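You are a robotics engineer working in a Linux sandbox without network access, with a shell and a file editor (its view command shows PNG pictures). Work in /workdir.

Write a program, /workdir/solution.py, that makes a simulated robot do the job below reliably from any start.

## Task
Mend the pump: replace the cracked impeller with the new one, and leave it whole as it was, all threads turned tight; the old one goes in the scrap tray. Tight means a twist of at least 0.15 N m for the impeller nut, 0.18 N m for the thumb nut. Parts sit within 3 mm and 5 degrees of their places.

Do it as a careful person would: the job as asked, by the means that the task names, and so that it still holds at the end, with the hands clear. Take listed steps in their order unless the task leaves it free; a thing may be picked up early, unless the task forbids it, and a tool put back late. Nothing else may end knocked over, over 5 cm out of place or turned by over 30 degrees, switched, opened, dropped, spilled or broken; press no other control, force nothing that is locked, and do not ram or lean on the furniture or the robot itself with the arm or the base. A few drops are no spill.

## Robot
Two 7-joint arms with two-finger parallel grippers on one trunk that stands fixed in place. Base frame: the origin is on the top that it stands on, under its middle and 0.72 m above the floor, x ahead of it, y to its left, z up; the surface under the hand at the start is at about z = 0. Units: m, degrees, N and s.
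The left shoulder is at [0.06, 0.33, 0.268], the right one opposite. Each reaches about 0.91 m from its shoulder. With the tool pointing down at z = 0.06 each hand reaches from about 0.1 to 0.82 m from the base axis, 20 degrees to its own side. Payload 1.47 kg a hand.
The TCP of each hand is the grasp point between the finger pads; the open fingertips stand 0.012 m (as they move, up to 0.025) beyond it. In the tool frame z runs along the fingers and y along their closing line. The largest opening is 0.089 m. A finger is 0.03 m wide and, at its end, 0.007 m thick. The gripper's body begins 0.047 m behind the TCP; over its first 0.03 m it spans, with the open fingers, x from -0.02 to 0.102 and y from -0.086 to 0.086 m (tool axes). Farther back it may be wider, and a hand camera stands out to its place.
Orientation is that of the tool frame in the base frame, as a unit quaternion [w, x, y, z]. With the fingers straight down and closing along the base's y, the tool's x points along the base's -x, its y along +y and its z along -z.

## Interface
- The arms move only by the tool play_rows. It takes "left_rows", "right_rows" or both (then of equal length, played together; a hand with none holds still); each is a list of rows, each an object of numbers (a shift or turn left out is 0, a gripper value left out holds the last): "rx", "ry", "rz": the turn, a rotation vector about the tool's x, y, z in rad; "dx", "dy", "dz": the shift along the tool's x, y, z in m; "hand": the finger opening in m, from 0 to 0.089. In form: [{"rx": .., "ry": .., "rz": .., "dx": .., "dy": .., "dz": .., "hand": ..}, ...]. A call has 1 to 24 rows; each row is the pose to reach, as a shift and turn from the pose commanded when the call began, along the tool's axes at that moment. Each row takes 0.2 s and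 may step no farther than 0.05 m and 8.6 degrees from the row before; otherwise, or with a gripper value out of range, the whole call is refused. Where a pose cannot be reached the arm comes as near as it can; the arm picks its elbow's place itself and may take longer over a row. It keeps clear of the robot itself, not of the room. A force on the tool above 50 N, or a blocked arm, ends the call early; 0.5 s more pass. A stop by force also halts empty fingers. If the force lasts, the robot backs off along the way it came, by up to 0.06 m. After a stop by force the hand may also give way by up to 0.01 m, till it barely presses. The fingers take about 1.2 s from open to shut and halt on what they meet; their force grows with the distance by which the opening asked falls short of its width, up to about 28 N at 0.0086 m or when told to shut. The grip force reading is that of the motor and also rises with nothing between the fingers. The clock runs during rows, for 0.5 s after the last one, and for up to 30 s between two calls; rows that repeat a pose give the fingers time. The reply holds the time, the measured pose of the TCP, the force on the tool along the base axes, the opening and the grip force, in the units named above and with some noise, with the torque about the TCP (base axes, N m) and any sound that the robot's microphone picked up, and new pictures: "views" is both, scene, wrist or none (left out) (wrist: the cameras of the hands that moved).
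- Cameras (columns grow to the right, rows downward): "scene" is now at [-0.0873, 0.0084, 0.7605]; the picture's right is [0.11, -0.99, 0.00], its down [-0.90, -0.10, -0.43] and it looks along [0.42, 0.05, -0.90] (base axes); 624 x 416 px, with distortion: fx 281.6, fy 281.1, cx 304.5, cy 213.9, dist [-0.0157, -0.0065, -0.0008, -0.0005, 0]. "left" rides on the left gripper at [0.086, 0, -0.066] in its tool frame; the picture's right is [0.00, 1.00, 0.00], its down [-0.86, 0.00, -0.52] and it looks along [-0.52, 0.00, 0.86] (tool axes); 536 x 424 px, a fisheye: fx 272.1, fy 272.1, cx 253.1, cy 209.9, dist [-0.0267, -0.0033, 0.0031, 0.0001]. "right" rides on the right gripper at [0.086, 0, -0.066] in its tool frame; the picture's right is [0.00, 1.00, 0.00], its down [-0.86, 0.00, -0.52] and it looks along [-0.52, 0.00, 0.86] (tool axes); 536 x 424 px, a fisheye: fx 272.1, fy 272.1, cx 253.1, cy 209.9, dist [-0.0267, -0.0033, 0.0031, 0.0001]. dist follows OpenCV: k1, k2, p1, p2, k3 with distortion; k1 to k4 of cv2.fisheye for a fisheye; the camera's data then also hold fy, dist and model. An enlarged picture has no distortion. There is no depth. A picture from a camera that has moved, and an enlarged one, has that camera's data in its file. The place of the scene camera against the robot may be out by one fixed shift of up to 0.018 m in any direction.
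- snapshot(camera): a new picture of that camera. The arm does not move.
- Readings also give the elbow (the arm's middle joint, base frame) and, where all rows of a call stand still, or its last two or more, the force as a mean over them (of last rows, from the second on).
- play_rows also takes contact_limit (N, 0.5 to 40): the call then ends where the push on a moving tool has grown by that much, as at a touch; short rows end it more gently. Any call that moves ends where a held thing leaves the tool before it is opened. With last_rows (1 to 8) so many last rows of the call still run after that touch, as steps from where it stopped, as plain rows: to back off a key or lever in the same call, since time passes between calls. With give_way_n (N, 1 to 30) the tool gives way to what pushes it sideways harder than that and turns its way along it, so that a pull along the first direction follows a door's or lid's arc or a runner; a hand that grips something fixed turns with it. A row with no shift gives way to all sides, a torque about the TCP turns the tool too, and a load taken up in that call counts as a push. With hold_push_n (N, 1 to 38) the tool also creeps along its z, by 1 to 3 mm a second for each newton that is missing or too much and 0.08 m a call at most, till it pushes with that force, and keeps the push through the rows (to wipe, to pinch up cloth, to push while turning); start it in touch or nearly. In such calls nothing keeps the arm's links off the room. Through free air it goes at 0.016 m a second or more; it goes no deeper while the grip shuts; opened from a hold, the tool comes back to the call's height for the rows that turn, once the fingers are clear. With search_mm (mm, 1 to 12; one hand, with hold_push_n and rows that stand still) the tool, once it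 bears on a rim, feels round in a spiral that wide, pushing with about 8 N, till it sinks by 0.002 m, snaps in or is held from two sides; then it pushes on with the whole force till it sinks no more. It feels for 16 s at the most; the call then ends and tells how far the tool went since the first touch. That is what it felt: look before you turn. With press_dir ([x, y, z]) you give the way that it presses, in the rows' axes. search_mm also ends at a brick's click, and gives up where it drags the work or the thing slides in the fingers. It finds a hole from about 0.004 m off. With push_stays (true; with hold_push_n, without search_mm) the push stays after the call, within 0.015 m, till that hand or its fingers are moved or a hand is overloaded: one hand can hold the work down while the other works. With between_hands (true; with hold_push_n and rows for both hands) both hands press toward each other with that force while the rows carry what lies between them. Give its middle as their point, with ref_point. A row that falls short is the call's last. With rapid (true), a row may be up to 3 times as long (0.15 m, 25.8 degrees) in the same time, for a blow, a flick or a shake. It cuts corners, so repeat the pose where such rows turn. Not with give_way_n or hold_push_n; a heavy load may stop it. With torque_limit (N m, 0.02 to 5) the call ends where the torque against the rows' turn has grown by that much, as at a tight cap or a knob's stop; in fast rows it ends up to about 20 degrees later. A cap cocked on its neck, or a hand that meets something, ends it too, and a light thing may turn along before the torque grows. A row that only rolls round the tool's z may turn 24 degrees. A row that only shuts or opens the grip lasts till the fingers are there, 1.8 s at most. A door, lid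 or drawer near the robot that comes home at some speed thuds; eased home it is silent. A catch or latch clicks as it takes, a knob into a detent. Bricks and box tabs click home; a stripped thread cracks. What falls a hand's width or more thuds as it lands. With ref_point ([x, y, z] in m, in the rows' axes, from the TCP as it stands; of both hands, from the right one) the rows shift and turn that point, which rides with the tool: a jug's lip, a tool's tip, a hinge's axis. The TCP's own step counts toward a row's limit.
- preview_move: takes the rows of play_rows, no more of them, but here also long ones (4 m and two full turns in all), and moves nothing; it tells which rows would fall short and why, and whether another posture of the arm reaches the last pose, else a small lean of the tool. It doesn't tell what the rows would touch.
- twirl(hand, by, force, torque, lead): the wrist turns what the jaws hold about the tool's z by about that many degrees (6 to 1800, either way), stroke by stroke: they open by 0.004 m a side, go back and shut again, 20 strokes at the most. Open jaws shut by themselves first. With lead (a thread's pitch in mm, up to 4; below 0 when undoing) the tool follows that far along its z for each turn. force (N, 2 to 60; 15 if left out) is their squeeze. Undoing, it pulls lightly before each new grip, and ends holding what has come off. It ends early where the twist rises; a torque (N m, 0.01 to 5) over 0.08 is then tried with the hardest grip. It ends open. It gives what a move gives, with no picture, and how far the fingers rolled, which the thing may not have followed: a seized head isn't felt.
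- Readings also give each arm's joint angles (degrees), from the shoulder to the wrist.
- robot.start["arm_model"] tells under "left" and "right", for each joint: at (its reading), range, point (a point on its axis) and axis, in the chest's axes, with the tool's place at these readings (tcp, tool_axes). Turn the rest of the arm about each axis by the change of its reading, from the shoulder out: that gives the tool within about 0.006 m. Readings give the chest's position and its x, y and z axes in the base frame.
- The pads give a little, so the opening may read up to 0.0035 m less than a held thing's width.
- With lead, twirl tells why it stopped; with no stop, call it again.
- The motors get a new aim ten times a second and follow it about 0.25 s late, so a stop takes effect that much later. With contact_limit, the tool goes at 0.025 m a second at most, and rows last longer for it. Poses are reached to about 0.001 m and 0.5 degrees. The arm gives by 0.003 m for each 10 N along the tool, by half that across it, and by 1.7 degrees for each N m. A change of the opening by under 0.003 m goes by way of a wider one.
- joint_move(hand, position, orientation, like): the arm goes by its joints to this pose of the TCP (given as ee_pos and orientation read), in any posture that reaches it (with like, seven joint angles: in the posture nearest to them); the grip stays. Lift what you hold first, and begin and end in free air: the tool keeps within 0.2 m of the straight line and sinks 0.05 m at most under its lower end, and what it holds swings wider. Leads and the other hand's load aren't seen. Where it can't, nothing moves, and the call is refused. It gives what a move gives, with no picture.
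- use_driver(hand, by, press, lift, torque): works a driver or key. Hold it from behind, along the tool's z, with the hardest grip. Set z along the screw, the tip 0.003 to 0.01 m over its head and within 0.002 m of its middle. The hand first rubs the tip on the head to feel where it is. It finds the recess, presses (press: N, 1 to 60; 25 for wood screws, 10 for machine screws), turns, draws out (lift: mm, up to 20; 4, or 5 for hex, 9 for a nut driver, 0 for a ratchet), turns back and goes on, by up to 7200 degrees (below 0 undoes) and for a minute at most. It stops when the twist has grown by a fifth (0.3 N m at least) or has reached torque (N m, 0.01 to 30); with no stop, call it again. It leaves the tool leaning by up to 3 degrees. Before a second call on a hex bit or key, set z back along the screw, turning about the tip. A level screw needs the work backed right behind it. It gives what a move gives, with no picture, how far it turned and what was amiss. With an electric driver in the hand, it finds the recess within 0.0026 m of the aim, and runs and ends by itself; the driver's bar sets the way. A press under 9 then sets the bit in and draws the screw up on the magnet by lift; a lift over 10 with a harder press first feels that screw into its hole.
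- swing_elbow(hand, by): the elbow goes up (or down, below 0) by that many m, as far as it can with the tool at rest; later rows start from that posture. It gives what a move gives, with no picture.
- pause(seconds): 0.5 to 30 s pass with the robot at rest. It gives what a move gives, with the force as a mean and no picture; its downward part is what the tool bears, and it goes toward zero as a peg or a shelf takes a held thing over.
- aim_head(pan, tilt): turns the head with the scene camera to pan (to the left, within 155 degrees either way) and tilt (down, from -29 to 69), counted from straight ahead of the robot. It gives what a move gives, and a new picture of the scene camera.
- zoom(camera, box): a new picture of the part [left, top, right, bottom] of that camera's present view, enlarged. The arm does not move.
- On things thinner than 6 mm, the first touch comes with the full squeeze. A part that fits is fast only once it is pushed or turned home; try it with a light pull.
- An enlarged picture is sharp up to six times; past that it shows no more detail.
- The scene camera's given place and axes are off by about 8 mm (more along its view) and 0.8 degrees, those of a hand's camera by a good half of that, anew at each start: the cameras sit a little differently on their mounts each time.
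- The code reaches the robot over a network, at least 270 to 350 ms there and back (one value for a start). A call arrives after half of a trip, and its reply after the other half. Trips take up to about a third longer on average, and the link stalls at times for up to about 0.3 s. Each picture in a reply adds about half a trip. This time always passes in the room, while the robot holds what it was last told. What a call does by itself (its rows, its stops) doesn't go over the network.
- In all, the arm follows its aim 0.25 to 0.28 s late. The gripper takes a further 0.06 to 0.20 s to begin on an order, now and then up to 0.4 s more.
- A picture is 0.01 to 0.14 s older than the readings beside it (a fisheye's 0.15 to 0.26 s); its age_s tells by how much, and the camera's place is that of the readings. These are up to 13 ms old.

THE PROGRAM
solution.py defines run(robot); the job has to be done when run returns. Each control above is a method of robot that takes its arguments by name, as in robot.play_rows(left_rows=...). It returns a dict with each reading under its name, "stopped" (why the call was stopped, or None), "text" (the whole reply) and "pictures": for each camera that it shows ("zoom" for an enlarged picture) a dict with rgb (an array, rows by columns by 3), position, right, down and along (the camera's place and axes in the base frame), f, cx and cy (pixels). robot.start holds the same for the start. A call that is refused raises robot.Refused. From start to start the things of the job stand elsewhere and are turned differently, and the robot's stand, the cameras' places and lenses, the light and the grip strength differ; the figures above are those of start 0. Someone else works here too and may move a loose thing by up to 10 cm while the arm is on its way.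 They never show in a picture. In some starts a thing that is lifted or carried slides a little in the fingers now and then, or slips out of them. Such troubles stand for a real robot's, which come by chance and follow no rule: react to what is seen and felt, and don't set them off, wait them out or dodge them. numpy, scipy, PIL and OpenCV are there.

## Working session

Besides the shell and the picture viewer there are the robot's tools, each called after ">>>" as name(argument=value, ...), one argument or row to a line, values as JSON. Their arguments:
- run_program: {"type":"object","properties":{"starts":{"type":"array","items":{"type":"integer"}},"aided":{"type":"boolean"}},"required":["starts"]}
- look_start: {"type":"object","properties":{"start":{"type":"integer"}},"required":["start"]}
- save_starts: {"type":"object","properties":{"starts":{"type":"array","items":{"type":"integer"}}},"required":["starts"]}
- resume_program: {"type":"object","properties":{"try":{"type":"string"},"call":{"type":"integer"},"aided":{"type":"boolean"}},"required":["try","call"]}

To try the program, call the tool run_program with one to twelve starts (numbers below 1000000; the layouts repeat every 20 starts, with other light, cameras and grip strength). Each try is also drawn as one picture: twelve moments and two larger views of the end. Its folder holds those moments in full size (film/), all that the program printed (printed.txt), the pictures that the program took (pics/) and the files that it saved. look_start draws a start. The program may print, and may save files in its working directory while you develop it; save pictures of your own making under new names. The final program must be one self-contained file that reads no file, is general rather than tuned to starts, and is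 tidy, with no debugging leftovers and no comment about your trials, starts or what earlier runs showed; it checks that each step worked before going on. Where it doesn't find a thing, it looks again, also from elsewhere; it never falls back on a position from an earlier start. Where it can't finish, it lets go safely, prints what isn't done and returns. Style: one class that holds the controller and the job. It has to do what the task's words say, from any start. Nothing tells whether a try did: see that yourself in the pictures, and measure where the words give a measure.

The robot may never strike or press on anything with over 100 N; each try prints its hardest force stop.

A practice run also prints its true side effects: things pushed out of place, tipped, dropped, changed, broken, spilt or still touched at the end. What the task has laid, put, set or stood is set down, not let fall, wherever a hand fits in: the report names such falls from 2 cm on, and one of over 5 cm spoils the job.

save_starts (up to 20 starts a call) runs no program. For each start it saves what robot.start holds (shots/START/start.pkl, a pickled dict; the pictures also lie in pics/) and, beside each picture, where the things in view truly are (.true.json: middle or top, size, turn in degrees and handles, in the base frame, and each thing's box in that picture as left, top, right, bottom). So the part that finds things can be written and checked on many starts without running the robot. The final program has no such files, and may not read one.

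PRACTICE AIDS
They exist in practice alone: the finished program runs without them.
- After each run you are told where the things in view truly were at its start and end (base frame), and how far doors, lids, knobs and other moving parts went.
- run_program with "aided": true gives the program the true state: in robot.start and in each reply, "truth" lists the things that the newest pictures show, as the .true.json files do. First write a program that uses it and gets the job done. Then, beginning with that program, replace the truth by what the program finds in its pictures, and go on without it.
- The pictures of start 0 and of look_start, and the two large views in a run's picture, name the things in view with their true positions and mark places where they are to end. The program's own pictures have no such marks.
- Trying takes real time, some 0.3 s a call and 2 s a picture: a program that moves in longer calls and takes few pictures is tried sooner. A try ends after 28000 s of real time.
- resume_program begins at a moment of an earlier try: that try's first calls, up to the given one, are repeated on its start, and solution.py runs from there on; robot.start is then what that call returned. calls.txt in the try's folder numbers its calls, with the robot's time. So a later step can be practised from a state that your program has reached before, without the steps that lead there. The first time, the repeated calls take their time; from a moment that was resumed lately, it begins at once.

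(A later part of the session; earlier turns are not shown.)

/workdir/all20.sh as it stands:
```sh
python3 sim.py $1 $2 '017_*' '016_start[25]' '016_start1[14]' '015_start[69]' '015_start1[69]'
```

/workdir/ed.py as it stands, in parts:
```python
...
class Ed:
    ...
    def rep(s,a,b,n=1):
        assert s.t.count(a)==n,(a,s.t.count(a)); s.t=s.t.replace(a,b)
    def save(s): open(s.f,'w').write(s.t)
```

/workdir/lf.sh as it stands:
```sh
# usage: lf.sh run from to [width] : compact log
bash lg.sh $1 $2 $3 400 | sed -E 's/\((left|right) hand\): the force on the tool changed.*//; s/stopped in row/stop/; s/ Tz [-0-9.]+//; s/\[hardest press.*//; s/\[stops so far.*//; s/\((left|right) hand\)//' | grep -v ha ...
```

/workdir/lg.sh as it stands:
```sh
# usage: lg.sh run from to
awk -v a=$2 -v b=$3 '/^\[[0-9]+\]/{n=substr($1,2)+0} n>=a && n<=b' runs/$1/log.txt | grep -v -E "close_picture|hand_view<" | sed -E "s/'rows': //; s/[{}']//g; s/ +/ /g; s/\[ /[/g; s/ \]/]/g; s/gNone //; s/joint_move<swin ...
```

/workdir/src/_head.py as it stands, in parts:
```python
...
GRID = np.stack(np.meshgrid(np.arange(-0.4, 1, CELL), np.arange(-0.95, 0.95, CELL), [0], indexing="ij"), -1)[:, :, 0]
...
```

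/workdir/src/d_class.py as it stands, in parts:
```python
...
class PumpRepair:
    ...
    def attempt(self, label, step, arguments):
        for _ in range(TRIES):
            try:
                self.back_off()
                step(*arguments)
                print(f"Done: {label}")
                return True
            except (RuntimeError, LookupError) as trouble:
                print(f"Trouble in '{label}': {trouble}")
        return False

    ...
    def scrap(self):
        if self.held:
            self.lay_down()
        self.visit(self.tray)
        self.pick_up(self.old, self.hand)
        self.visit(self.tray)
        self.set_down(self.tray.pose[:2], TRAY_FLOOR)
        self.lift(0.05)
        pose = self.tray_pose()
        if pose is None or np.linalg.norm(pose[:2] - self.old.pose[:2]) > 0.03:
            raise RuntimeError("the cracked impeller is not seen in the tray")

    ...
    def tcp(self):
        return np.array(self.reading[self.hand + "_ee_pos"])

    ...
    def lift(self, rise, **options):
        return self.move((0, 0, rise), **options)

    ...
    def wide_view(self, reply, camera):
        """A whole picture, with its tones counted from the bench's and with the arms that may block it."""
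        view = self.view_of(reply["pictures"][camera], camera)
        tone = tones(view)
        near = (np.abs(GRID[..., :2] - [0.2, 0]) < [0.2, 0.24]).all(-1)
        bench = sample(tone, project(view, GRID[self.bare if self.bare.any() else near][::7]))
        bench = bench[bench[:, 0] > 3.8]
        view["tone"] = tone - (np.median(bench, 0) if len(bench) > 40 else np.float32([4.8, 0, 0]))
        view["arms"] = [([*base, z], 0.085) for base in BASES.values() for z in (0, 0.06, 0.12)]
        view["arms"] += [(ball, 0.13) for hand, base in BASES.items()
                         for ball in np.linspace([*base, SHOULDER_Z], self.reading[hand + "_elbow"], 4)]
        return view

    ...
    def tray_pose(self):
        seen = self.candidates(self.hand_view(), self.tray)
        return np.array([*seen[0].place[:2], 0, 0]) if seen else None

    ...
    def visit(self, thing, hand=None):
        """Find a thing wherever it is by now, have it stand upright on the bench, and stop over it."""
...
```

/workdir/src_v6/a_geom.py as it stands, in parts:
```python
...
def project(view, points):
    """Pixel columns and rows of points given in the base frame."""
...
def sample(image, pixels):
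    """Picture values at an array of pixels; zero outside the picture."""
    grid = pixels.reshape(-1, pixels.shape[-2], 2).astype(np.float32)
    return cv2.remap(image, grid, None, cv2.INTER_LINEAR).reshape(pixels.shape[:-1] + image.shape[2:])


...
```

```bash
cd /workdir && sed -n '901,$p' src/d_class.py
```

```text
            costs += 0.006 * (np.abs(poses - spot) < [0.006, 0.006, 0.01, 8]).all(1)
        grips = []
        for tilt in LEANS_AWAY:
            leaning = poses - [0, 0, 1e-4 * tilt, 0]
            leaning[:, :2] -= 1.5e-4 * tilt * unit(poses[:, 3]).T
            rooms = self.clearance(leaning, tilt, opening=opening)
            wrists = leaning[:, :2] - WRIST_ABOVE * unit(tilt)[1] * unit(poses[:, 3]).T
            for places in (leaning[:, :2], wrists):
                reach = np.linalg.norm(places - self.base, axis=1)
                rooms -= (reach < REACH[0]) | (reach > REACH[1] + 0.001 * tilt)
            # A hand that leans away as it grips can turn an upturned part the farther over.
            gain = -1e-4 if lean > 120 and part is not self.guard else 1.5e-4
            merits = np.minimum(rooms, 0.006) + 0.01 * np.minimum(rooms, 0.03) + gain * tilt - costs
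            for sector in np.array_split(np.arange(len(ways)), 6):
                best = sector[merits[sector].argmax()]
                grips.append((merits[best], leaning[best], tilt, opening))
        return [grip[1:] for grip in sorted(grips, key=lambda grip: -grip[0]) if grip[0] > -0.03]

    def reach_for(self, part, foot, axis):
        """Bring a hand over a part that lies askew, ready for the best grip that it can get to; gives that pose."""
        for _ in self.hands_for(foot, self.worker):
            self.map_obstacles(part)
            for pose, tilt, opening in self.askew_grips(part, foot, axis):
                ready = straightened(pose + [0, 0, 0.03 + part.extent, 0], tilt)
                if self.travel_over(ready):
                    self.bad_spots.append(pose)
                    if self.move([*(pose[:2] - self.aim[:2]), 0], tilt=tilt, grip=opening, contact_limit=10):
                        raise RuntimeError(f"the hand met something on its way to the {part.name}")
                    return pose
        raise RuntimeError(f"the {part.name} lies where no hand fits in")

    def rescue(self, part, foot, axes):
        """Pick up a part that lies askew or on the pump, and set it on the bench as upright as the wrist can."""
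        axis, lean = axes[:, 2], lean_of(axes[:, 2])
        pose = self.reach_for(part, foot, axis)
        self.shut_on(part, pose[:3], 0.006)
        self.bad_spots.pop()
        frame = tool_frame(self.yaw, self.tilt)
        part.askew, part.middle = lean > 15 or self.tilt != 0, (foot + part.height / 2 * axis - self.tcp) @ frame
        ahead, aside, down = axis @ frame
        part.pose = np.array([*foot, self.yaw - heading_of([ahead, aside]) if part.askew else heading_of(axes[:, 0])])
        self.draw_out(part)
        self.take(part)
        wanted = 90 + heading_of([ahead, down])
        if self.hand != self.worker or abs(aside) > 0.5 or not (part.askew and -35 < wanted < 220):
            tilts = [0]
        else:
            tilts = np.unique(np.minimum(wanted, TILTS))
        self.lay_down(self.hand != self.worker, tilts)

    def free_spot(self, shared, tilt):
        """The best pose at which to set the held part down, and its merit; both arms reach a shared spot."""
        part, places = self.held, GRID[::4, ::4, :2].reshape(-1, 2)
        own, other = (np.linalg.norm(places - self.base * [1, side], axis=1) for side in (1, -1))
        if tilt:
            places = places[((places[:, 0] > 0.05) | (own < 0.3)) & (own > 0.23) & (own < 0.64) & (other > 0.2)]
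        else:
            places = places[(places[:, 0] > 0.15) & (np.minimum(own, other) > 0.27) & (own < 0.6)
                            & (other < (0.62 if shared else 2))]
        z = 0.08 + part.extent if tilt else part.depth
        poses = np.array([[*place, z, self.wrist_yaw(place) + side * turn]
                          for place in places for turn in range(60 if tilt else 0, 151, 15) for side in (1, -1)
                          if tilt or shared or not part.askew or abs(wrap(side * turn + part.turn)) < 130])
        rooms = self.clearance(poses, tilt)
        costs = 1e-5 * np.abs(poses[:, 3] - self.yaw) + 0.08 * np.linalg.norm(poses[:, :2] - self.aim[:2], axis=1)
        if tilt:
            wrists = poses[:, :2] - WRIST_ABOVE * unit(tilt)[1] * unit(poses[:, 3]).T
            rooms[np.abs(np.linalg.norm(wrists - self.base, axis=1) - 0.42) > 0.16] = -1
            costs += 0.1 * np.maximum(0.08 - wrists[:, 0], 0) + 0.002 * (TILTS[0] - tilt)
            # The part may roll a little as it comes to stand.
            leeway = np.minimum(self.room[0][cells(*poses[:, :2].T)] - 0.05,
                                np.linalg.norm(poses[:, :2] - self.base, axis=1) - 0.23)
            costs += 0.5 * np.maximum(part.extent - leeway, 0)
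        elif part.askew and not shared:
            # The next grip has to be along the part's axis.
            rooms = np.minimum(rooms, self.clearance(poses + [0, 0, 0, part.turn]))
        if shared:
            partner = self.helper if self.hand == self.worker else self.worker
            rooms = np.minimum(rooms, self.clearance(poses, hand=partner) - 0.008)
        on_the_way = np.linspace([*self.aim, self.yaw], poses * [1, 1, 0, 1] + [0, 0, self.aim[2], 0], 6)[1:]
        costs += 0.02 * (np.min([self.clearance(stops) for stops in on_the_way], 0) < -0.02)
        for spot in self.bad_spots:
            costs += 0.03 * (np.linalg.norm(poses[:, :2] - spot[:2], axis=1) < 0.05)
        merits = np.interp(rooms, (-0.006 if tilt else -0.03, 0.003, 0.015, 0.025, 0.045),
                           (-1, 0, 0.035, 0.045, 0.049), left=-np.inf) - costs
        return poses[merits.argmax()], merits.max()

    def lay_down(self, shared=False, tilts=(0,)):
        """Set the held part on a free spot, with the hand at one of these tilts."""
        self.map_obstacles()
        spot, merit, tilt = max(((*self.free_spot(shared, tilt), tilt) for tilt in tilts), key=lambda way: way[1])
        if merit == -np.inf:
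            raise RuntimeError("there is no free spot on the bench")
        self.bad_spots.append(spot)
        self.travel(spot + [0, 0, 0 if tilt else 0.04, 0])
        self.move(tilt=tilt)
        self.set_down(spot[:2], 0)
        self.bad_spots.pop()

    def set_down(self, place, floor):
        part = self.held
        self.move([*(place - self.aim[:2]), 0])
        if not self.lower(floor + 0.015, 4) or self.tcp[2] > floor + part.depth + (0.035 if part.askew else 0.01):
            self.bare[np.linalg.norm(GRID[..., :2] - place, axis=-1) < 0.03] = False
            raise RuntimeError(f"the {part.name} did not come down on a free surface")
        part.where, part.pose = "unsure" if part.askew else "bench", np.array([*place, floor, self.yaw + part.turn])
        opening = min(self.gap + 0.018, WIDEST)
        if self.gap < 0.012:
            # One finger is inside the guard.
            self.move(-0.035 * self.tool_axes()[:, 2], grip=opening, pace=0.005, contact_limit=10)
        self.lift(0.06, grip=opening)
        if part.askew:
            self.back_off()
            return
        pose = self.locate(part, part.pose, 0.012, 20)
        if pose is None:
            raise RuntimeError(f"the {part.name} is not seen standing where it was set down")
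        part.pose = pose

    def over_seat(self, part, hand):
        """Bring a hand, this one if it can, over the part's place on the pump, with a held part the right way round."""
        next(self.hands_for(part.seat, hand), None)
        self.map_obstacles()
        z = 0.18 + part.depth if self.held else 0.22
        if hasattr(part, "pitch"):
            yaws = part.stroke[1:] if self.held else None
        elif self.held:
            yaws = part.seat[3] - part.turn + np.arange(0, 360, part.period)
            if part is not self.guard:
                yaws = yaws[np.abs(wrap(yaws - self.guard.seat[3], 180)) < 62]
            elif self.roomiest_yaw(part.seat, z, yaws[:1])[1] > 0.025:
                yaws = yaws[:1]
        else:
            yaws = self.guard.seat[3] + np.array([0, 180])
        self.travel([*part.seat[:2], z, self.roomiest_yaw(part.seat, z, yaws)[0]])

    def take_off(self, part, hand):
        self.over_seat(part, hand)
        if hasattr(part, "pitch"):
            self.unscrew(part)
        else:
            self.grasp(part)
            part.where = "loose"
            self.draw_out(part)
        self.take(part)

    def give_way(self, force):
        """Shift the hand sideways to where the force pushes it."""
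        self.move([*np.clip(force[:2] * 0.00015, -0.0015, 0.0015), 0])

    def line_up(self, part):
        """See how the held part sits in the fingers, and bring it just over its seat, the right way round."""
        self.over_seat(part, self.hand)
        guess = np.array([*(self.tcp - [0, 0, part.depth]), self.yaw + part.turn])
        traced = self.trace(part, guess, 0.006, 15) or self.trace(part, guess, 0.002, 15)
        # The fingers centre the part between them; it can only be off along their width.
        offset = (traced[2][:2] - self.tcp[:2]) @ unit(self.yaw) if traced else np.inf
        if abs(offset) > 0.005:
            raise RuntimeError(f"the {part.name} sits badly in the fingers")
        place = part.seat[:2] - offset * unit(self.yaw)
        turn = 0 if hasattr(part, "pitch") else wrap(part.seat[3] - traced[2][3], 60)
        self.move([*place, part.seat[2] + part.depth + part.entry + 0.018] - self.aim, turn, turn_pace=8)

    def slide_on(self, part):
        """Lower the impeller on to its shaft, or the guard on to its studs, and let go once it is home."""
        self.line_up(part)
        home, rest = part.seat[2] + part.depth, self.force
        for wiggle in (0, 0, 3, -6, 3, 0):
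            self.lower(home - 0.005, 8, 0.004)
            part.pose = np.array([*part.seat[:2], self.tcp[2] - part.depth, part.seat[3]])
            if self.tcp[2] < home + 0.002:
                break
            self.lift(-0.0015)
            force = self.feel() - rest
            self.lift(0.0045)
            self.give_way(force)
            self.move(turn=wiggle * (0.3 if part is self.guard else 1))
        else:
            raise RuntimeError(f"the {part.name} does not go home")
        part.where = "loose"

    # Threads

    def on_thread(self, rest):
        """Whether a light pull on the gripped nut is resisted."""
        for rise in (0.003, 0.002, 0.002):
            self.lift(rise)
            if self.force[2] - rest[2] < -4:
                return True
        return False

    def unscrew(self, nut):
        """Undo a nut stroke by stroke; ends gripping it, free of its thread."""
        low, high = nut.stroke = self.turn_range(nut.seat[2] + nut.depth)
        rest = self.feel()
        self.move(turn=low - self.yaw)
        self.grasp(nut)
        nut.where = "loose"
        for _ in range(int(MOST_TURNS * 360 / (high - low))):
            rise = nut.pitch * (high - low) / 360
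            self.move((0, 0, rise), high - low, grip=0)
            nut.pose[2] += rise
            if abs(self.gap - nut.width) > 0.004:
                nut.where = "lost"
                raise RuntimeError(f"the {nut.name} is no longer between the fingers")
            if nut.pose[2] > nut.seat[2] + nut.entry / 2 and not self.on_thread(rest):
                return
            self.move((0, 0, nut.pose[2] + nut.depth - self.aim[2]), low - high, grip=nut.width + 0.012)
        raise RuntimeError(f"the {nut.name} does not come off")

    def feel_in(self):
        """Press the held nut on the end of its thread and feel round till it drops over it."""
        reply = self.command("play_rows", **{self.hand + "_rows": [{"dz": 0}] * 3}, hold_push_n=8, search_mm=3)
        self.note_stop()
        self.check_hold(reply["stopped"])

    def start_thread(self, nut):
        """Set the held nut on its thread and turn it till a light pull no longer takes it off."""
        self.line_up(nut)
        (low, high), rest, axis = nut.stroke, self.force, nut.seat[:2]
        entry = nut.seat[2] + nut.depth + nut.entry
        for tries in range(4):
            self.move(turn=high - self.yaw, about=axis)
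            if not self.lower(entry - 0.008, 6, 0.003):
                raise RuntimeError(f"the {nut.name} did not meet its thread")
            if tries or self.tcp[2] > entry + 0.0015:
                self.feel_in()
            fall = 0.001 + nut.pitch * (high - low) / 360
            self.move((0, 0, -fall), low - self.yaw, about=axis, torque_limit=0.1)
            nut.pose = np.array([*axis, self.tcp[2] - nut.depth, 0])
            if self.on_thread(rest):
                nut.where = "loose"
                return
        raise RuntimeError(f"the {nut.name} does not start on its thread")

    def screw_on(self, nut):
        """Start the held nut on its thread, run it down and turn it tight."""
        self.start_thread(nut)
        low, high = nut.stroke
        self.move(grip=nut.width + 0.012)
        self.swing_to(np.array([*nut.seat[:2], nut.pose[2] + nut.depth, self.yaw]))
        for _ in range(int(MOST_TURNS * 360 / (high - low))):
            z = max(nut.pose[2], nut.seat[2]) + nut.depth
            self.move((0, 0, z - self.aim[2]), high - self.yaw, grip=nut.width + 0.012)
            fall = min(nut.pitch * (high - low) / 360, z - nut.depth - nut.seat[2])
            stopped = self.move((0, 0, -fall), low - high, grip=nut.width - 0.004, torque_limit=SEATED_TWIST)
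            left = nut.pose[2] - nut.seat[2] - nut.pitch * (high - self.yaw) / 360
            nut.pose[2] = nut.seat[2] + max(left, -0.002)
            if left < (0.003 if stopped else -0.002) and self.tighten(nut):
                return
        raise RuntimeError(f"the {nut.name} does not come tight")

    def tighten(self, nut):
        """Turn the nut slowly with the hardest grip; then tell whether, gripped anew, it withstands its twist."""
        low, high = nut.stroke
        for twist, turn in ((MOST_TWIST, 60), (nut.twist, 45)):
            self.move(grip=nut.width + 0.012)
            self.swing_to(np.array([*nut.seat[:2], nut.seat[2] + nut.depth, (low + high + turn) / 2]))
            withstood = self.move(turn=-turn, grip=0, turn_pace=3, torque_limit=twist)
        return withstood


def run(robot):
    PumpRepair(robot).run()
```

```bash
cd /workdir && cp -r src src_v7 && python3 - <<'E'
from ed import Ed
e=Ed('src/d_class.py')
e.rep('''        bench = sample(tone, project(view, GRID[self.bare if self.bare.any() else near][::7]))
        bench = bench[bench[:, 0] > 3.8]
''','''        pixels = project(view, GRID[self.bare if self.bare.any() else near][::7])
        # The gripper's grey body fills the foot of a hand's picture.
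        above_body = (pixels[:, 1] < view["cy"] + 0.45 * view["fy"]) | (camera == "scene")
        bench = sample(tone, pixels)
        bench = bench[above_body & (bench[:, 0] > 3.8)]
''')
e.rep('''        self.lift(0.05)
        pose = self.tray_pose()
        if pose is None or np.linalg.norm(pose[:2] - self.old.pose[:2]) > 0.03:
''','''        self.visit(self.tray, self.hand)
        if np.linalg.norm(self.tray.pose[:2] - self.old.pose[:2]) > 0.03:
''')
e.save()
E
bash lf.sh 023_start312 255 310 190
```

```text
[255] 610 line_up<slide_on 4 [-1.1 0. 66. 0.2] r [239. 113.9 207.3] yaw 45 F [0.6,-0.9,-0.9] gap 24.5 
[256] 613 lift<lower CL: 8,12 [0. 0. 46. -0.] r [240.3 112.7 172.7] yaw 45 F [0.5,0.0,1.6] gap 24.5 stop 12 
[257] 614 lift<slide_on 1 [0. 0. 1.5 -0.] r [240.4 112.5 172.7] yaw 45 F [0.6,2.4,1.8] gap 24.5 
[258] 616 feel<slide_on<install r [240.5 112.4 172.7] yaw 45 F [0.5,3.3,1.5] gap 24.5 
[259] 617 lift<slide_on 1 [0. 0. -4.5 -0.] r [240.8 112.1 174.6] yaw 45 F [1.6,5.3,-1.8] gap 24.5 
[260] 618 give_way<slide_on 1 [0.4 -0.5 0. -0.] r [240.7 112.2 174.7] yaw 45 F [2.4,3.1,-2.0] gap 24.5 
[261] 619 lift<lower CL: 8,4 [0. 0. 13.7 -0.] r [240.1 113. 172.6] yaw 45 F [-0.5,-0.5,0.7] gap 24.5 stop 4 
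[262] 620 lift<slide_on 1 [0. 0. 1.5 -0.] r [240.2 113.3 172.6] yaw 45 F [0.6,-0.3,3.0] gap 24.5 
[263] 622 feel<slide_on<install r [240.2 113.3 172.6] yaw 45 F [-0.2,0.1,2.3] gap 24.5 
[264] 623 lift<slide_on 1 [0. 0. -4.5 -0.] r [240.4 112.7 175.5] yaw 45 F [-0.6,0.2,-1.3] gap 24.5 
[265] 624 give_way<slide_on 1 [0. -0.2 0. -0.] r [240.3 112.8 175.8] yaw 45 F [0.1,-0.8,-1.1] gap 24.5 
[266] 626 lift<lower CL: 8,4 [0. 0. 13.6 -0.] r [239.9 114. 172.9] yaw 45 F [0.7,-0.6,0.5] gap 24.5 stop 4 
[267] 627 lift<slide_on 1 [0. 0. 1.5 -0.] r [239.9 114.1 172.9] yaw 45 F [2.0,-0.7,2.3] gap 24.5 
[268] 628 feel<slide_on<install r [239.7 114. 172.9] yaw 45 F [2.4,0.2,3.1] gap 24.5 
[269] 629 lift<slide_on 1 [0. 0. -4.5 -0.] r [240. 113.1 175.1] yaw 45 F [1.7,0.9,-0.9] gap 24.5 
[270] 630 give_way<slide_on 1 [0.3 0.1 0. -0.] r [239.9 113.2 175.] yaw 45 F [1.1,-0.3,-1.2] gap 24.5 
[271] 632 slide_on<install 1 [0. 0. 0. 0.9] r [240. 113.2 174.4] yaw 46 F [1.3,-0.3,-0.6] gap 24.5 
[272] 633 lift<lower CL: 8,4 [0. 0. 13.9 -0.] r [240.9 113.5 172.7] yaw 46 F [0.3,-0.4,0.0] gap 24.5 stop 3 
[273] 634 lift<slide_on 1 [0. 0. 1.5 -0.] r [240.8 113.5 172.7] yaw 46 F [0.6,0.4,1.6] gap 24.5 
[274] 636 feel<slide_on<install r [240.7 113.5 172.7] yaw 46 F [0.8,-1.2,3.4] gap 24.5 
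[275] 637 lift<slide_on 1 [0. 0. -4.5 -0.] r [240.7 113.2 175.] yaw 46 F [0.7,-0.9,-1.1] gap 24.5 
[276] 638 give_way<slide_on 1 [-0. 0.1 0. -0.] r [241. 113.4 175.3] yaw 46 F [0.2,-0.3,-1.4] gap 24.5 
[277] 639 slide_on<install 1 [0. 0. 0. -1.8] r [240.5 112.9 174.9] yaw 44 F [-0.7,1.1,-0.9] gap 24.5 
[278] 641 lift<lower CL: 8,4 [0. 0. 13.7 -0.] r [241. 113.6 172.5] yaw 44 F [-0.4,0.2,1.2] gap 24.5 stop 4 
[279] 642 lift<slide_on 1 [0. 0. 1.5 -0.] r [240.7 113.4 172.5] yaw 44 F [0.9,-0.8,2.7] gap 24.5 
[280] 643 feel<slide_on<install r [240.7 113.4 172.5] yaw 44 F [2.5,-1.8,3.3] gap 24.5 
[281] 645 lift<slide_on 1 [0. 0. -4.5 -0.] r [240.5 114. 174.8] yaw 44 F [2.7,-3.1,-0.6] gap 24.5 
[282] 646 give_way<slide_on 1 [0.1 0.3 0. -0.] r [240.9 114.2 175.] yaw 44 F [1.4,-2.8,-0.8] gap 24.5 
[283] 647 slide_on<install 1 [0. 0. 0. 0.9] r [240.5 114.7 175.7] yaw 45 F [0.7,-2.5,-1.4] gap 24.5 
[284] 649 lift<lower CL: 8,4 [0. 0. 13.5 -0.] r [240.7 114.9 172.5] yaw 45 F [0.4,0.4,1.7] gap 24.5 stop 4 
[285] 650 lift<slide_on 1 [0. 0. 1.5 -0.] r [240. 114. 172.7] yaw 45 F [0.7,-1.0,1.9] gap 24.5 
[286] 651 feel<slide_on<install r [240. 114. 172.7] yaw 45 F [0.0,-0.5,2.7] gap 24.5 
[287] 653 lift<slide_on 1 [0. 0. -4.5 -0.] r [240.9 112.6 174.7] yaw 45 F [0.7,0.0,-0.5] gap 24.5 
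[288] 654 give_way<slide_on 1 [-0. -0.1 0. -0.] r [240.7 113.6 174.5] yaw 45 F [1.0,0.0,-1.1] gap 24.5 
Trouble in fit the guard: the guard does not go home
[289] 656 lift<back_off 6 [0. 0. -100. -0.] r [240.7 113.8 275.4] yaw 45 F [-0.1,0.5,-1.1] gap 24.5 
[290] 659 JM<travel r [280.3 -90.2 224.] yaw 47 F [0.5,-0.1,-0.6] gap 24.5 q [46 -28 1 144 0 64 0] 
[291] 660 JM<travel r [279.9 -89.9 134.] yaw 47 F [0.1,0.2,-0.8] gap 24.5 q [46 -20 1 153 0 46 0] 
[292] 663 lift<lower CL: 4,22 [0. 0. 119. -0.] r [279.5 -89.7 99.5] yaw 47 F [-0.4,-0.8,0.7] gap 24.5 stop 8 
[293] 665 lift<set_down 4 g0.042499999999999996 [0. 0. -60. -0.] r [280.1 -91.3 160.1] yaw 47 F [-0.1,0.3,0.2] gap 43.0 
 FIT 30 guard at [280.8 -88.6 2.] d [0.8 1.4 2.] [47.2 0.2 -1.1] q 0.75
[296] 669 JM<travel r [279.6 -88.9 154.2] yaw 47 F [0.3,0.1,0.2] gap 70.1 q [45 -22 2 152 1 50 0] 
 FIT 31 guard at [280.7 -88.5 1.8] d [1.4 1. 1.8] [47.2 0.4 -0.9] q 0.79
[298] 671 grasp<pick_up 2 g0.04 [0. 0.1 0. 0.] r [279.7 -89.4 153.9] yaw 47 F [-0.3,0.0,-0.7] gap 40.1 
[299] 674 lift<lower CL: 5,12 [0. 0. 60. -0.] r [280. -89.8 93.8] yaw 47 F [-0.1,-0.7,0.2] gap 40.1 
[300] 676 shut_on<grasp 1 g0 [0. 0. 0. -0.] r [279.7 -89.6 94.2] yaw 47 F [-0.1,0.9,0.4] gap 24.5 
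[301] 678 lift<back_off 2 [0. 0. -20. -0.] r [279.4 -89.2 114.6] yaw 47 F [-0.9,0.4,-0.5] gap 24.5 
[302] 679 JM<travel r [279. -89.4 244.] yaw 47 F [0.4,-0.3,-0.5] gap 24.5 q [46 -29 1 141 0 67 0] 
[303] 681 JM<travel r [239.9 114.3 273.9] yaw 45 F [-0.1,-0.1,0.0] gap 24.5 q [63 0 4 108 0 71 22] 
 TRUE in hand []
 FIT 32 guard at [240.3 115. 180.9] d [0.4 0.7 1.] [45.1 0.4 0.4] q 0.67
[305] 683 line_up<slide_on 4 [-0.8 -0. 66. -0.3] r [239.4 113.2 209.3] yaw 45 F [-0.4,0.5,-0.9] gap 24.5 
[306] 687 lift<lower CL: 8,12 [0. 0. 46. -0.] r [240.8 113.4 167.2] yaw 45 F [-0.1,-0.9,0.8] gap 24.5 stop 12 
[307] 689 lift<back_off 4 g0.045 [0. 0. -40. -0.] r [240.3 113.3 207.6] yaw 45 F [0.1,-0.3,0.1] gap 44.9 
 FIT 33 guard at [240.3 114. 74.3] d [-0.1 0.4 1.3] [44.7 0.7 0.2] q 0.61
Done: fit the guard
STEP fit the near thumb nut call 308
[310] 696 JM<travel r [179.3 -50.2 177.4] yaw -143 F [0.2,-0.2,-0.5] gap 70.0 q [67 -30 0 153 0 56 -149] 
```

```bash
cd /workdir && cat > t34.py <<'E'
import glob,re,numpy as np
for f in sorted(glob.glob('runs/02[23]_*/log.txt')+glob.glob('runs/019_*/log.txt')):
    L=open(f).read().split('\n'); out=[]; step=None; n=0
    for l in L:
        if l.startswith('STEP'): step=l; n=0; z=None; fit=None
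        if step and 'fit the' in step and 'nut' in step:
            base=138 if 'impeller' in step else 167
            m=re.search(r' [lr] \[ *(\S+) +(\S+) +(\S+?) *\] yaw',l)
            if 'FIT' in l and z is None: fit=re.search(r' d \[(.*?)\]',l).group(1).split()[-1]
            if 'start_thread<screw_on' in l and m: z=float(m.group(3))-base; n=0
            if 'screw_on<install' in l and 'TL' in l: n+=1
            if l.startswith('Done'): out.append('%s fit%5s z%.1f n%d'%(step.split()[3][:3],fit,z,n))
    print(f[5:17],' | '.join(out))
E
python3 t34.py; bash lf.sh 023_start312 313 345 150
```

```text
019_start100 imp fit  0.7 z5.5 n0 | nea fit  1.5 z5.6 n0 | far fit  0.4 z6.4 n0
019_start102 imp fit  1.8 z5.8 n0 | nea fit  0.6 z6.6 n0 | far fit  0.6 z6.3 n0
019_start105 imp fit   1. z5.2 n0 | nea fit  0.1 z6.3 n0 | far fit -0.3 z6.7 n0
019_start106 imp fit  0.7 z5.6 n0 | nea fit  -1. z6.3 n0 | far fit -0.8 z6.1 n0
019_start109 imp fit -0.4 z5.7 n0 | nea fit  0.4 z6.0 n0 | far fit -0.9 z6.9 n0
019_start111 imp fit -0.4 z5.8 n0
019_start114 imp fit  0.3 z6.0 n0
019_start115 
019_start116 imp fit -0.4 z5.6 n0 | nea fit -0.4 z6.5 n0 | far fit  0.3 z5.8 n0
019_start117 
019_start118 imp fit  0.7 z4.8 n0 | nea fit  0.4 z5.9 n0 | far fit  -1. z7.1 n0
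019_start119 imp fit  1.6 z4.9 n0 | nea fit  -0. z6.0 n0 | far fit  0.7 z5.5 n0
022_start200 imp fit  0.6 z5.3 n0 | nea fit  0.3 z6.4 n0 | far fit  -0. z7.1 n0
022_start201 imp fit  0.7 z5.2 n0 | nea fit  0.4 z6.0 n0 | far fit  0.2 z6.3 n0
022_start203 imp fit  1.8 z4.7 n0 | nea fit  0.6 z6.3 n0 | far fit  1.4 z5.7 n0
022_start206 imp fit -0.3 z5.7 n0 | nea fit -0.4 z6.2 n0 | far fit -0.1 z6.0 n0
022_start208 imp fit  0.7 z5.1 n0 | nea fit -0.5 z7.0 n0 | far fit   0. z6.0 n0
022_start210 imp fit  2.4 z4.2 n0 | nea fit -0.8 z7.0 n0 | far fit -0.5 z6.3 n0
022_start211 imp fit -0.3 z6.2 n0 | nea fit -0.6 z7.1 n0 | far fit -0.8 z7.0 n0
022_start213 imp fit  0.7 z5.6 n0 | nea fit  0.4 z6.5 n0 | far fit  0.9 z6.8 n0
022_start214 imp fit   1. z5.4 n0 | nea fit -0.2 z6.3 n0 | far fit -0.6 z6.7 n0
022_start215 imp fit  1.2 z5.5 n0 | nea fit  0.9 z5.9 n0 | far fit  1.2 z5.6 n0
022_start216 imp fit  -0. z5.6 n0 | nea fit -0.1 z6.8 n0 | far fit  0.7 z5.9 n0
022_start218 
023_start302 imp fit -0.4 z6.1 n0 | nea fit  0.8 z6.6 n0 | far fit  -0. z6.1 n0
023_start304 imp fit -0.7 z5.4 n0 | nea fit -1.3 z6.7 n0 | far fit -0.6 z6.0 n0
023_start305 imp fit   1. z5.4 n0 | nea fit  0.4 z6.4 n0 | far fit  0.6 z6.2 n0
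023_start307 imp fit  0.4 z5.0 n0 | nea fit -0.3 z6.4 n0 | far fit -1.2 z6.1 n0
023_start309 imp fit  -0. z4.9 n0 | nea fit -1.1 z6.7 n0 | far fit -0.7 z6.2 n0
023_start310 imp fit  0.2 z5.8 n0 | nea fit -1.2 z6.6 n0 | far fit -0.7 z6.6 n0
023_start311 
023_start312 imp fit  3.5 z3.5 n0 | nea fit  0.5 z6.8 n0 | far fit  0.2 z6.3 n0
023_start315 imp fit  0.9 z5.0 n0 | nea fit  0.3 z6.7 n0 | far fit -0.4 z6.5 n0
023_start317 imp fit  1.1 z5.3 n0 | nea fit  1.9 z6.0 n0 | far fit  0.5 z5.2 n0
023_start318 imp fit  -0. z5.0 n0 | nea fit -0.6 z6.5 n0 | far fit -0.9 z6.8 n0
023_start319 imp fit  1.5 z5.0 n0 | nea fit -0.5 z7.2 n0 | far fit  0.1 z6.1 n0
[313] 700 grasp<pick_up 2 g0.043 [-0.1 -0.3 0. -0.] r [178.8 -49.6 87.2] yaw -143 F [0.2,-0.2,-0.3] gap 42.7 
[314] 703 lift<lower CL: 5,12 [0. 0. 60. -0.] r [178.4 -50.2 27.5] yaw -143 F [-0.5,0.5,0.2] gap 42.7 
[315] 704 centre<shut_on 1 [-0.5 -0.2 0. -0.] r [179.5 -50.3 27.5] yaw -143 F [-0.1,-0.5,0.7] gap 42.7 
[316] 706 shut_on<grasp 1 g0 [0. 0. 0. -0.] r [179.4 -50. 27.4] yaw -143 F [0.3,-0.5,0.1] gap 27.8 
[317] 707 lift<back_off 2 [0. 0. -20. -0.] r [179. -49.5 46.3] yaw -143 F [0.0,-0.1,-0.6] gap 27.8 
[318] 709 JM<travel r [180. -49.8 177.5] yaw -143 F [-0.1,-0.5,-1.1] gap 27.8 q [67 -29 0 153 0 56 -149] 
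[319] 712 JM<travel r [195.2 68.3 206.7] yaw -139 F [0.4,0.3,-0.4] gap 27.8 q [69 -7 2 129 0 58 -150] 
 TRUE in hand []
 FIT 35 thumb nut at [194. 67.7 180.2] d [-1.2 -0.6 0.5] [44.7 0.1 0.9] q 0.86
[321] 713 line_up<start_thread 1 [-1.2 -0. 14. -0.] r [196.8 68.6 193.8] yaw -139 F [-0.3,0.1,-0.2] gap 27.8 
[322] 716 lift<lower CL: 6,9 [0. 0. 26. -0.] r [196.7 69.2 174.9] yaw -139 F [-1.0,0.2,1.0] gap 27.8 stop 8 
[323] 720 start_thread<screw_on TL: 0.1,14 [0. 1.2 2. -300.] r [195.8 69.7 173.8] yaw -79 F [-0.1,-2.1,3.3] gap 27.8 
[324] 721 lift<on_thread 1 [0. 0. -3. -0.] r [195.8 69.6 173.8] yaw -79 F [0.7,2.4,-4.5] gap 27.8 
[325] 722 screw_on<install 1 g0.039 [0. 0. 0. -0.] r [195.8 69.8 173.9] yaw -79 F [0.2,0.4,-0.2] gap 38.9 
[326] 724 JM<screw_on r [195.5 68.1 174.1] yaw -79 F [-0.3,0.4,0.2] gap 38.9 q [65 -5 5 132 0 53 149] 
[327] 728 screw_on<install 15 g0.039 [0. 0. 0. 300.] r [195.6 68.1 173.6] yaw -139 F [-1.1,0.5,0.1] gap 38.9 
[328] 732 screw_on<install TL: 0.08,15 g0.023 [0. 0. 1. -300.] r [195.8 68.1 172.4] yaw -79 F [0.0,-0.1,-0.3] gap 27.7 
[329] 736 screw_on<install 15 g0.039 [0. 0. 0. 300.] r [195.7 68.6 173.5] yaw -139 F [0.4,-0.3,-0.3] gap 39.2 
[330] 740 screw_on<install TL: 0.08,15 g0.023 [0. 0. 1. -300.] r [196.1 68.5 172.2] yaw -79 F [-1.2,0.2,0.5] gap 28.1 
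[331] 745 screw_on<install 15 g0.039 [0. 0. 0. 300.] r [195.5 67.7 172.4] yaw -139 F [1.0,-0.5,-0.2] gap 39.3 
[332] 749 screw_on<install TL: 0.08,15 g0.023 [0. 0. 1. -300.] r [195.9 67.9 170.9] yaw -79 F [-1.1,-0.3,-0.6] gap 27.8 
[333] 753 screw_on<install 15 g0.039 [0. 0. 0. 300.] r [195.5 69. 170.4] yaw -139 F [-0.1,-0.7,0.1] gap 39.2 
[334] 758 screw_on<install TL: 0.08,15 g0.023 [0. 0. 1. -300.] r [195.7 68.6 169.7] yaw -79 F [0.9,3.0,-1.0] gap 27.4 
[335] 762 screw_on<install 15 g0.039 [0. 0. 0. 300.] r [195.2 68.6 169.2] yaw -138 F [0.2,-0.3,-0.2] gap 39.4 
[336] 766 screw_on<install TL: 0.08,15 g0.023 [0. 0. 1. -300.] r [196.1 67.9 168.] yaw -79 F [0.5,-0.7,-0.2] gap 27.6 
[337] 770 screw_on<install 15 g0.039 [0. 0. 0. 300.] r [196.1 68.1 168.5] yaw -139 F [0.3,0.5,0.4] gap 39.2 
[338] 775 screw_on<install TL: 0.08,15 g0.023 [0. 0. 1. -300.] r [196.2 68.5 167.5] yaw -79 F [-0.2,-0.2,0.6] gap 27.5 
[339] 779 screw_on<install 15 g0.039 [0. 0. 0. 300.] r [196.6 68.4 167.7] yaw -139 F [0.2,-0.4,0.4] gap 39.3 
[340] 782 screw_on<install TL: 0.08,15 g0.023 [0. 0. 0.6 -300.] r [196.6 68.4 167.3] yaw 152 F [-0.1,0.1,1.3] gap 26.7 stop 6 : the torque grew by the
[341] 783 tighten<screw_on 1 g0.039 [0. 0. 0. -0.] r [196.6 68.4 167.3] yaw 152 F [-0.5,0.4,-0.5] gap 38.6 
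[342] 785 JM<tighten r [195.7 68.4 167.1] yaw 101 F [-0.7,0.0,0.3] gap 38.6 q [68 -4 3 133 0 51 -30] 
[343] 790 tighten<screw_on TL: 0.4,21 g0 [0. 0. 0. -60.] r [195.9 68.2 167.] yaw 68 F [-0.9,0.3,-0.2] gap 27.1 stop 13 : the torque grew by the amount
[344] 792 tighten<screw_on 1 g0.039 [0. 0. 0. -0.] r [195.9 68.2 167.] yaw 68 F [-0.3,-0.4,0.0] gap 39.3 
[345] 793 JM<tighten r [195.6 68.2 166.8] yaw 94 F [0.7,0.3,-0.3] gap 39.3 q [66 -4 4 133 0 51 -23] 
```

```bash
cd /workdir && python3 - <<'E'
from ed import Ed
e=Ed('src/d_class.py')
e.rep('''            nut.pose = np.array([*axis, self.tcp[2] - nut.depth, 0])
''','''            nut.pose = np.array([*axis, min(self.tcp[2], entry) - nut.depth, 0])
''')
e.rep('''            except (RuntimeError, LookupError) as trouble:''','''            except (RuntimeError, LookupError, np.linalg.LinAlgError) as trouble:''')
e.save()
E
bash build.sh && python3 t26.py 023_start311:180:6:3 && bash all20.sh 0 1 | tail -5; cat src/b_outline.py
```

```text
1626 solution.py
023_start311 182 218_left [([0.526, 0.37, 0.025], 0.75)]
023_start311 188 225_left [([0.524, 0.37, 0.025], 0.91)]
023_start311 191 228_left [([0.524, 0.37, 0.025], 0.9)]
017_start3 1600 OK 49 z0.27 [300, 300, 300] {}
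017_start4 1700 OK 54 z0.27 [300, 300, 300] {}
017_start7 1800 OK 54 z0.27 [300, 300, 300] {}
017_start8 1900 OK 52 z0.27 [300, 300, 300] {}
20 of 20 drops 0
def arc(radius, z, middle=0, span=360, x=0):
    angles = np.linspace(middle - span / 2, middle + span / 2, int(span / 10) + 1)
    return np.column_stack([(radius * unit(angles)).T + [x, 0], np.full(len(angles), z)])


def chain(corners, pieces):
    return [np.linspace(a, b, pieces + 3)[1:-1] for a, b in zip(corners[:-1], corners[1:])]


def lathed(profile):
    """Points of a convex turned shape, given as (radius, z) pairs."""
    return np.concatenate([arc(radius, z) for radius, z in profile])


def blades():
    """For each blade of an impeller, its two sides and its rim."""
    t = np.linspace(-1, 1, 9)
    edges = [*chain([[12, 8.9, 16], [25, 17.9, 15.4]], 5), *chain([[12, -8.9, 3], [25, -17.9, 3.6]], 5),
             np.column_stack([36.2 - 3.2 * t * t, 15 * t, 9.5 + 4.1 * t])]
    return [[edge @ turned([0, 0, angle]) for edge in edges] for angle in (0, 120, 240)]


def solid(shape):
    """A part as convex pieces, in mm in its own frame."""
    if shape == "thumb nut":
        return [lathed([(13.8, 5.5), (13.8, 19)]), lathed([(8, 0), (8, 6)])]
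    if shape == "cap nut":
        return [lathed([(12.5, 0), (12.5, 12), (9.8, 17), (6.6, 19.5), (3, 21)])]
    if shape == "impeller":
        return [lathed([(11.7, 0), (11.7, 30)])] + [np.vstack([*edges, [0, 0, 9.5]]) for edges in blades()]
    legs = [np.vstack([arc(radius, z, angle, 16) for radius in (41, 45) for z in (0, 20)])
            for angle in range(45, 360, 90)]
    return [lathed([(45, 20), (45, 67)]), lathed([(12, 67), (12, 87)]), *legs,
            np.array(list(itertools.product((-77, 77), (-13, 13), (63, 67))))]


def silhouette(points, eye):
    """The contour of a convex piece, seen from an eye above it."""
    shadow = (points[:, :2] - eye[:2]) / (eye[2] - points[:, 2:])
    order = cv2.convexHull(shadow.astype(np.float32), returnPoints=False)[:, 0]
    return points[np.r_[order, order[0]]]


def outline(shape, eye):
    """Edges of a part seen from the eye, in mm in its own frame: the round ones, and those that show its turn."""
    front = heading_of(eye)
    if shape == "thumb nut":
        return [silhouette(solid(shape)[0], eye), arc(13.8, 19, front, 160), arc(4.5, 19)], []
    if shape == "cap nut":
        return [silhouette(solid(shape)[0], eye), arc(11.6, 12, front, 140)], []
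    if shape == "impeller":
        bore = chain([[*(6.2 * unit(a)), 30] for a in range(0, 361, 60)], 6)
        return [arc(11.7, 30), arc(5.7, 30)], sum(blades(), bore)
    ears = [arc(5, 67, x=63), *chain([[48, 13, 67], [73, 13, 67]], 8), *chain([[48, -13, 67], [73, -13, 67]], 8),
            *chain([[77, -9, 67], [77, 9, 67]], 6)]
    return [arc(45, 67), arc(41, 67), arc(11, 86.5)], ears + [line * [-1, 1, 1] for line in ears]


def placed(pose, points):
    """Points of a part in the base frame; a pose is x, y, z, turn and the leans about x and y."""
    return points @ (turned([pose[4], pose[5], 0]) @ turned([0, 0, pose[3]])).T + pose[:3]


def edge_pieces(lines):
    return np.concatenate([np.stack([line[:-1], line[1:]], 1) for line in lines]) / 1000


def edge_pixels(view, pieces):
    """Middles and normals of edge pieces in the picture."""
    ends = project(view, pieces)
    along = ends[..., 1, :] - ends[..., 0, :]
    along /= np.linalg.norm(along, axis=-1, keepdims=True) + 1e-9
    return ends.mean(-2), along[..., ::-1] * [1, -1]


def contrast(image, pixels, normals, width):
    """How much the colour changes across each pixel along its normal."""
    a, b = sample(image, pixels + width * normals), sample(image, pixels - width * normals)
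    inside = (np.abs(pixels / image.shape[1::-1] - 0.5) < 0.5 - (width + 2) / image.shape[0]).all(-1)
    return np.linalg.norm(a - b, axis=-1) * inside


def fit_outline(view, shape, guess, reach, sweep):
    """Lay a part's outline on the edges of a close picture.

    The place is sought within reach of the guess and the turn within sweep of it. Returns the
    pose and the share of the outline that lies on an edge.
    """
    pose = np.array([*guess, 0, 0], float)
    mm = view["f"] / max((pose[:3] - view["position"]) @ view["axes"][:, 2], 0.05) / 1000
    tones = np.log(view["rgb"].astype(np.float32) + 25)

    def edges():
        eye = (view["position"] - pose[:3]) @ (placed(pose, np.eye(3)) - pose[:3]).T
        return outline(shape, eye * 1000)

    soft = cv2.GaussianBlur(tones, (0, 0), max(0.35 * mm, 1))

    def best(candidates):
        pixels, normals = edge_pixels(view, candidates)
        return np.argmax(np.tanh(contrast(soft, pixels, normals, max(0.6 * mm, 1.5)) / 0.4).mean(-1))

    steps = np.arange(-reach, reach + 1e-4, 0.001)
    shifts = np.array([[x, y, 0] for x in steps for y in steps])
    round_edges, marks = edges()
    pose[:3] += shifts[best(placed(pose, edge_pieces(round_edges)) + shifts[:, None, None])]
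    if marks:
        turns = np.arange(-sweep, sweep + 0.5)
        pose[3] += turns[best(np.array([placed(pose + [0, 0, 0, t, 0, 0], edge_pieces(marks)) for t in turns]))]

    sharp = cv2.GaussianBlur(tones, (0, 0), max(0.1 * mm, 0.8))
    scale = np.array([0.001, 0.001, 0.001, bool(marks), 1, 1])
    for window in (1.5, 1.0, 0.7, 0.7):
        round_edges, marks = edges()
        pieces = edge_pieces(round_edges[:1 if shape == "impeller" else None] + marks)
        pixels, normals = edge_pixels(view, placed(pose, pieces))
        offsets = np.linspace(-1, 1, 31) * max(window * mm, 3)
        strength = contrast(sharp, pixels[:, None] + offsets[:, None] * normals[:, None], normals[:, None],
                            max(0.15 * mm, 1))
        peak = strength.argmax(1)
        weight = np.tanh(strength.max(1) / 0.3) * (peak > 0) * (peak < 30)
        found = pixels + offsets[peak, None] * normals

        def misses(change):
            moved = project(view, placed(pose + change * scale, pieces)).mean(1)
            return ((moved - found) * normals).sum(1) / mm

        change = least_squares(lambda c: np.r_[weight * misses(c), 0.02 * c], np.zeros(6),
                               loss="soft_l1", f_scale=0.1).x
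        on_edge = (np.abs(misses(change)) < max(0.35, 1.2 / mm)) & (weight > 0.25)
        pose = pose + change * scale
    return pose, on_edge.mean()


def fit_solid(seen, shape, floors, slack):
    """How a part lies, from its coloured patch in several views; within slack of a floor, it rests on that.

    Returns the middle of its foot, its axes, and how well that fits.
    """
    centre = np.array([0, 0, SHAPES[shape]["height"] / 2])
    pieces = [piece / 1000 - centre for piece in solid(shape)]
    views = [patch.view for patch in seen]
    place = meeting_point(views, [patch.pixel for patch in seen])
    scales = [40 / np.ptp(patch.contour, axis=0).max() for patch in seen]

    def drawn(polygons, middle, scale):
        canvas = np.zeros((64, 64), np.uint8)
        for polygon in polygons:
            corners = np.rint(16 * ((polygon - middle) * scale + 32)).astype(np.int32)
            cv2.fillPoly(canvas, [corners], 255, cv2.LINE_AA, 4)
        return canvas

    masks = [drawn([patch.contour], patch.pixel, scale) for patch, scale in zip(seen, scales)]

    def compare(angles):
        axes = Rotation.from_euler("ZYZ", angles, degrees=True).as_matrix()
        overlaps, pixels = [], []
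        for patch, scale, mask in zip(seen, scales, masks):
            hulls = [cv2.convexHull(project(patch.view, piece @ axes.T + place).astype(np.float32)) for piece in pieces]
            rough = drawn(hulls, patch.pixel, scale)
            shift = (centroid(rough) - 32) / scale
            model = drawn(hulls, patch.pixel + shift, scale * np.sqrt(mask.sum() / (rough.sum() + 1)).clip(0.88, 1.05))
            overlaps.append(np.minimum(model, mask).sum() / np.maximum(model, mask).sum())
            pixels.append(project(patch.view, place) - shift)
        middle = meeting_point(views, pixels)
        hovering = min(middle[2] + (np.vstack(pieces) @ axes[2]).min() - np.array(floors), key=abs)
        middle[2] -= hovering * (abs(hovering) < slack)
        unlikely = 0.05 * min((hovering / slack)**2, 1) + 0.02 * min(abs(wrap(angles[1], 90)) / 20, 1)
        return middle - axes @ centre, axes, np.mean(overlaps) - unlikely, overlaps

    def misfit(angles):
        return -compare(angles)[2]

    starts = [min(itertools.product(range(0, 360, 20), [lean], range(0, SHAPES[shape]["period"], 20)), key=misfit)
              for lean in np.linspace(0, 180, 9)]
    fits = [minimize(misfit, start, method="Nelder-Mead",
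                     options=dict(initial_simplex=start + 10 * np.eye(4, 3), xatol=0.5, maxfev=80)) for start in starts]
    foot, axes, score, overlaps = compare(min(fits, key=lambda fit: fit.fun).x)
    unhidden = [patch for patch, overlap in zip(seen, overlaps) if overlap > min(*overlaps, 0.84)]
    return fit_solid(unhidden, shape, floors, slack) if 2 <= len(unhidden) < len(seen) else (foot, axes, score)
```

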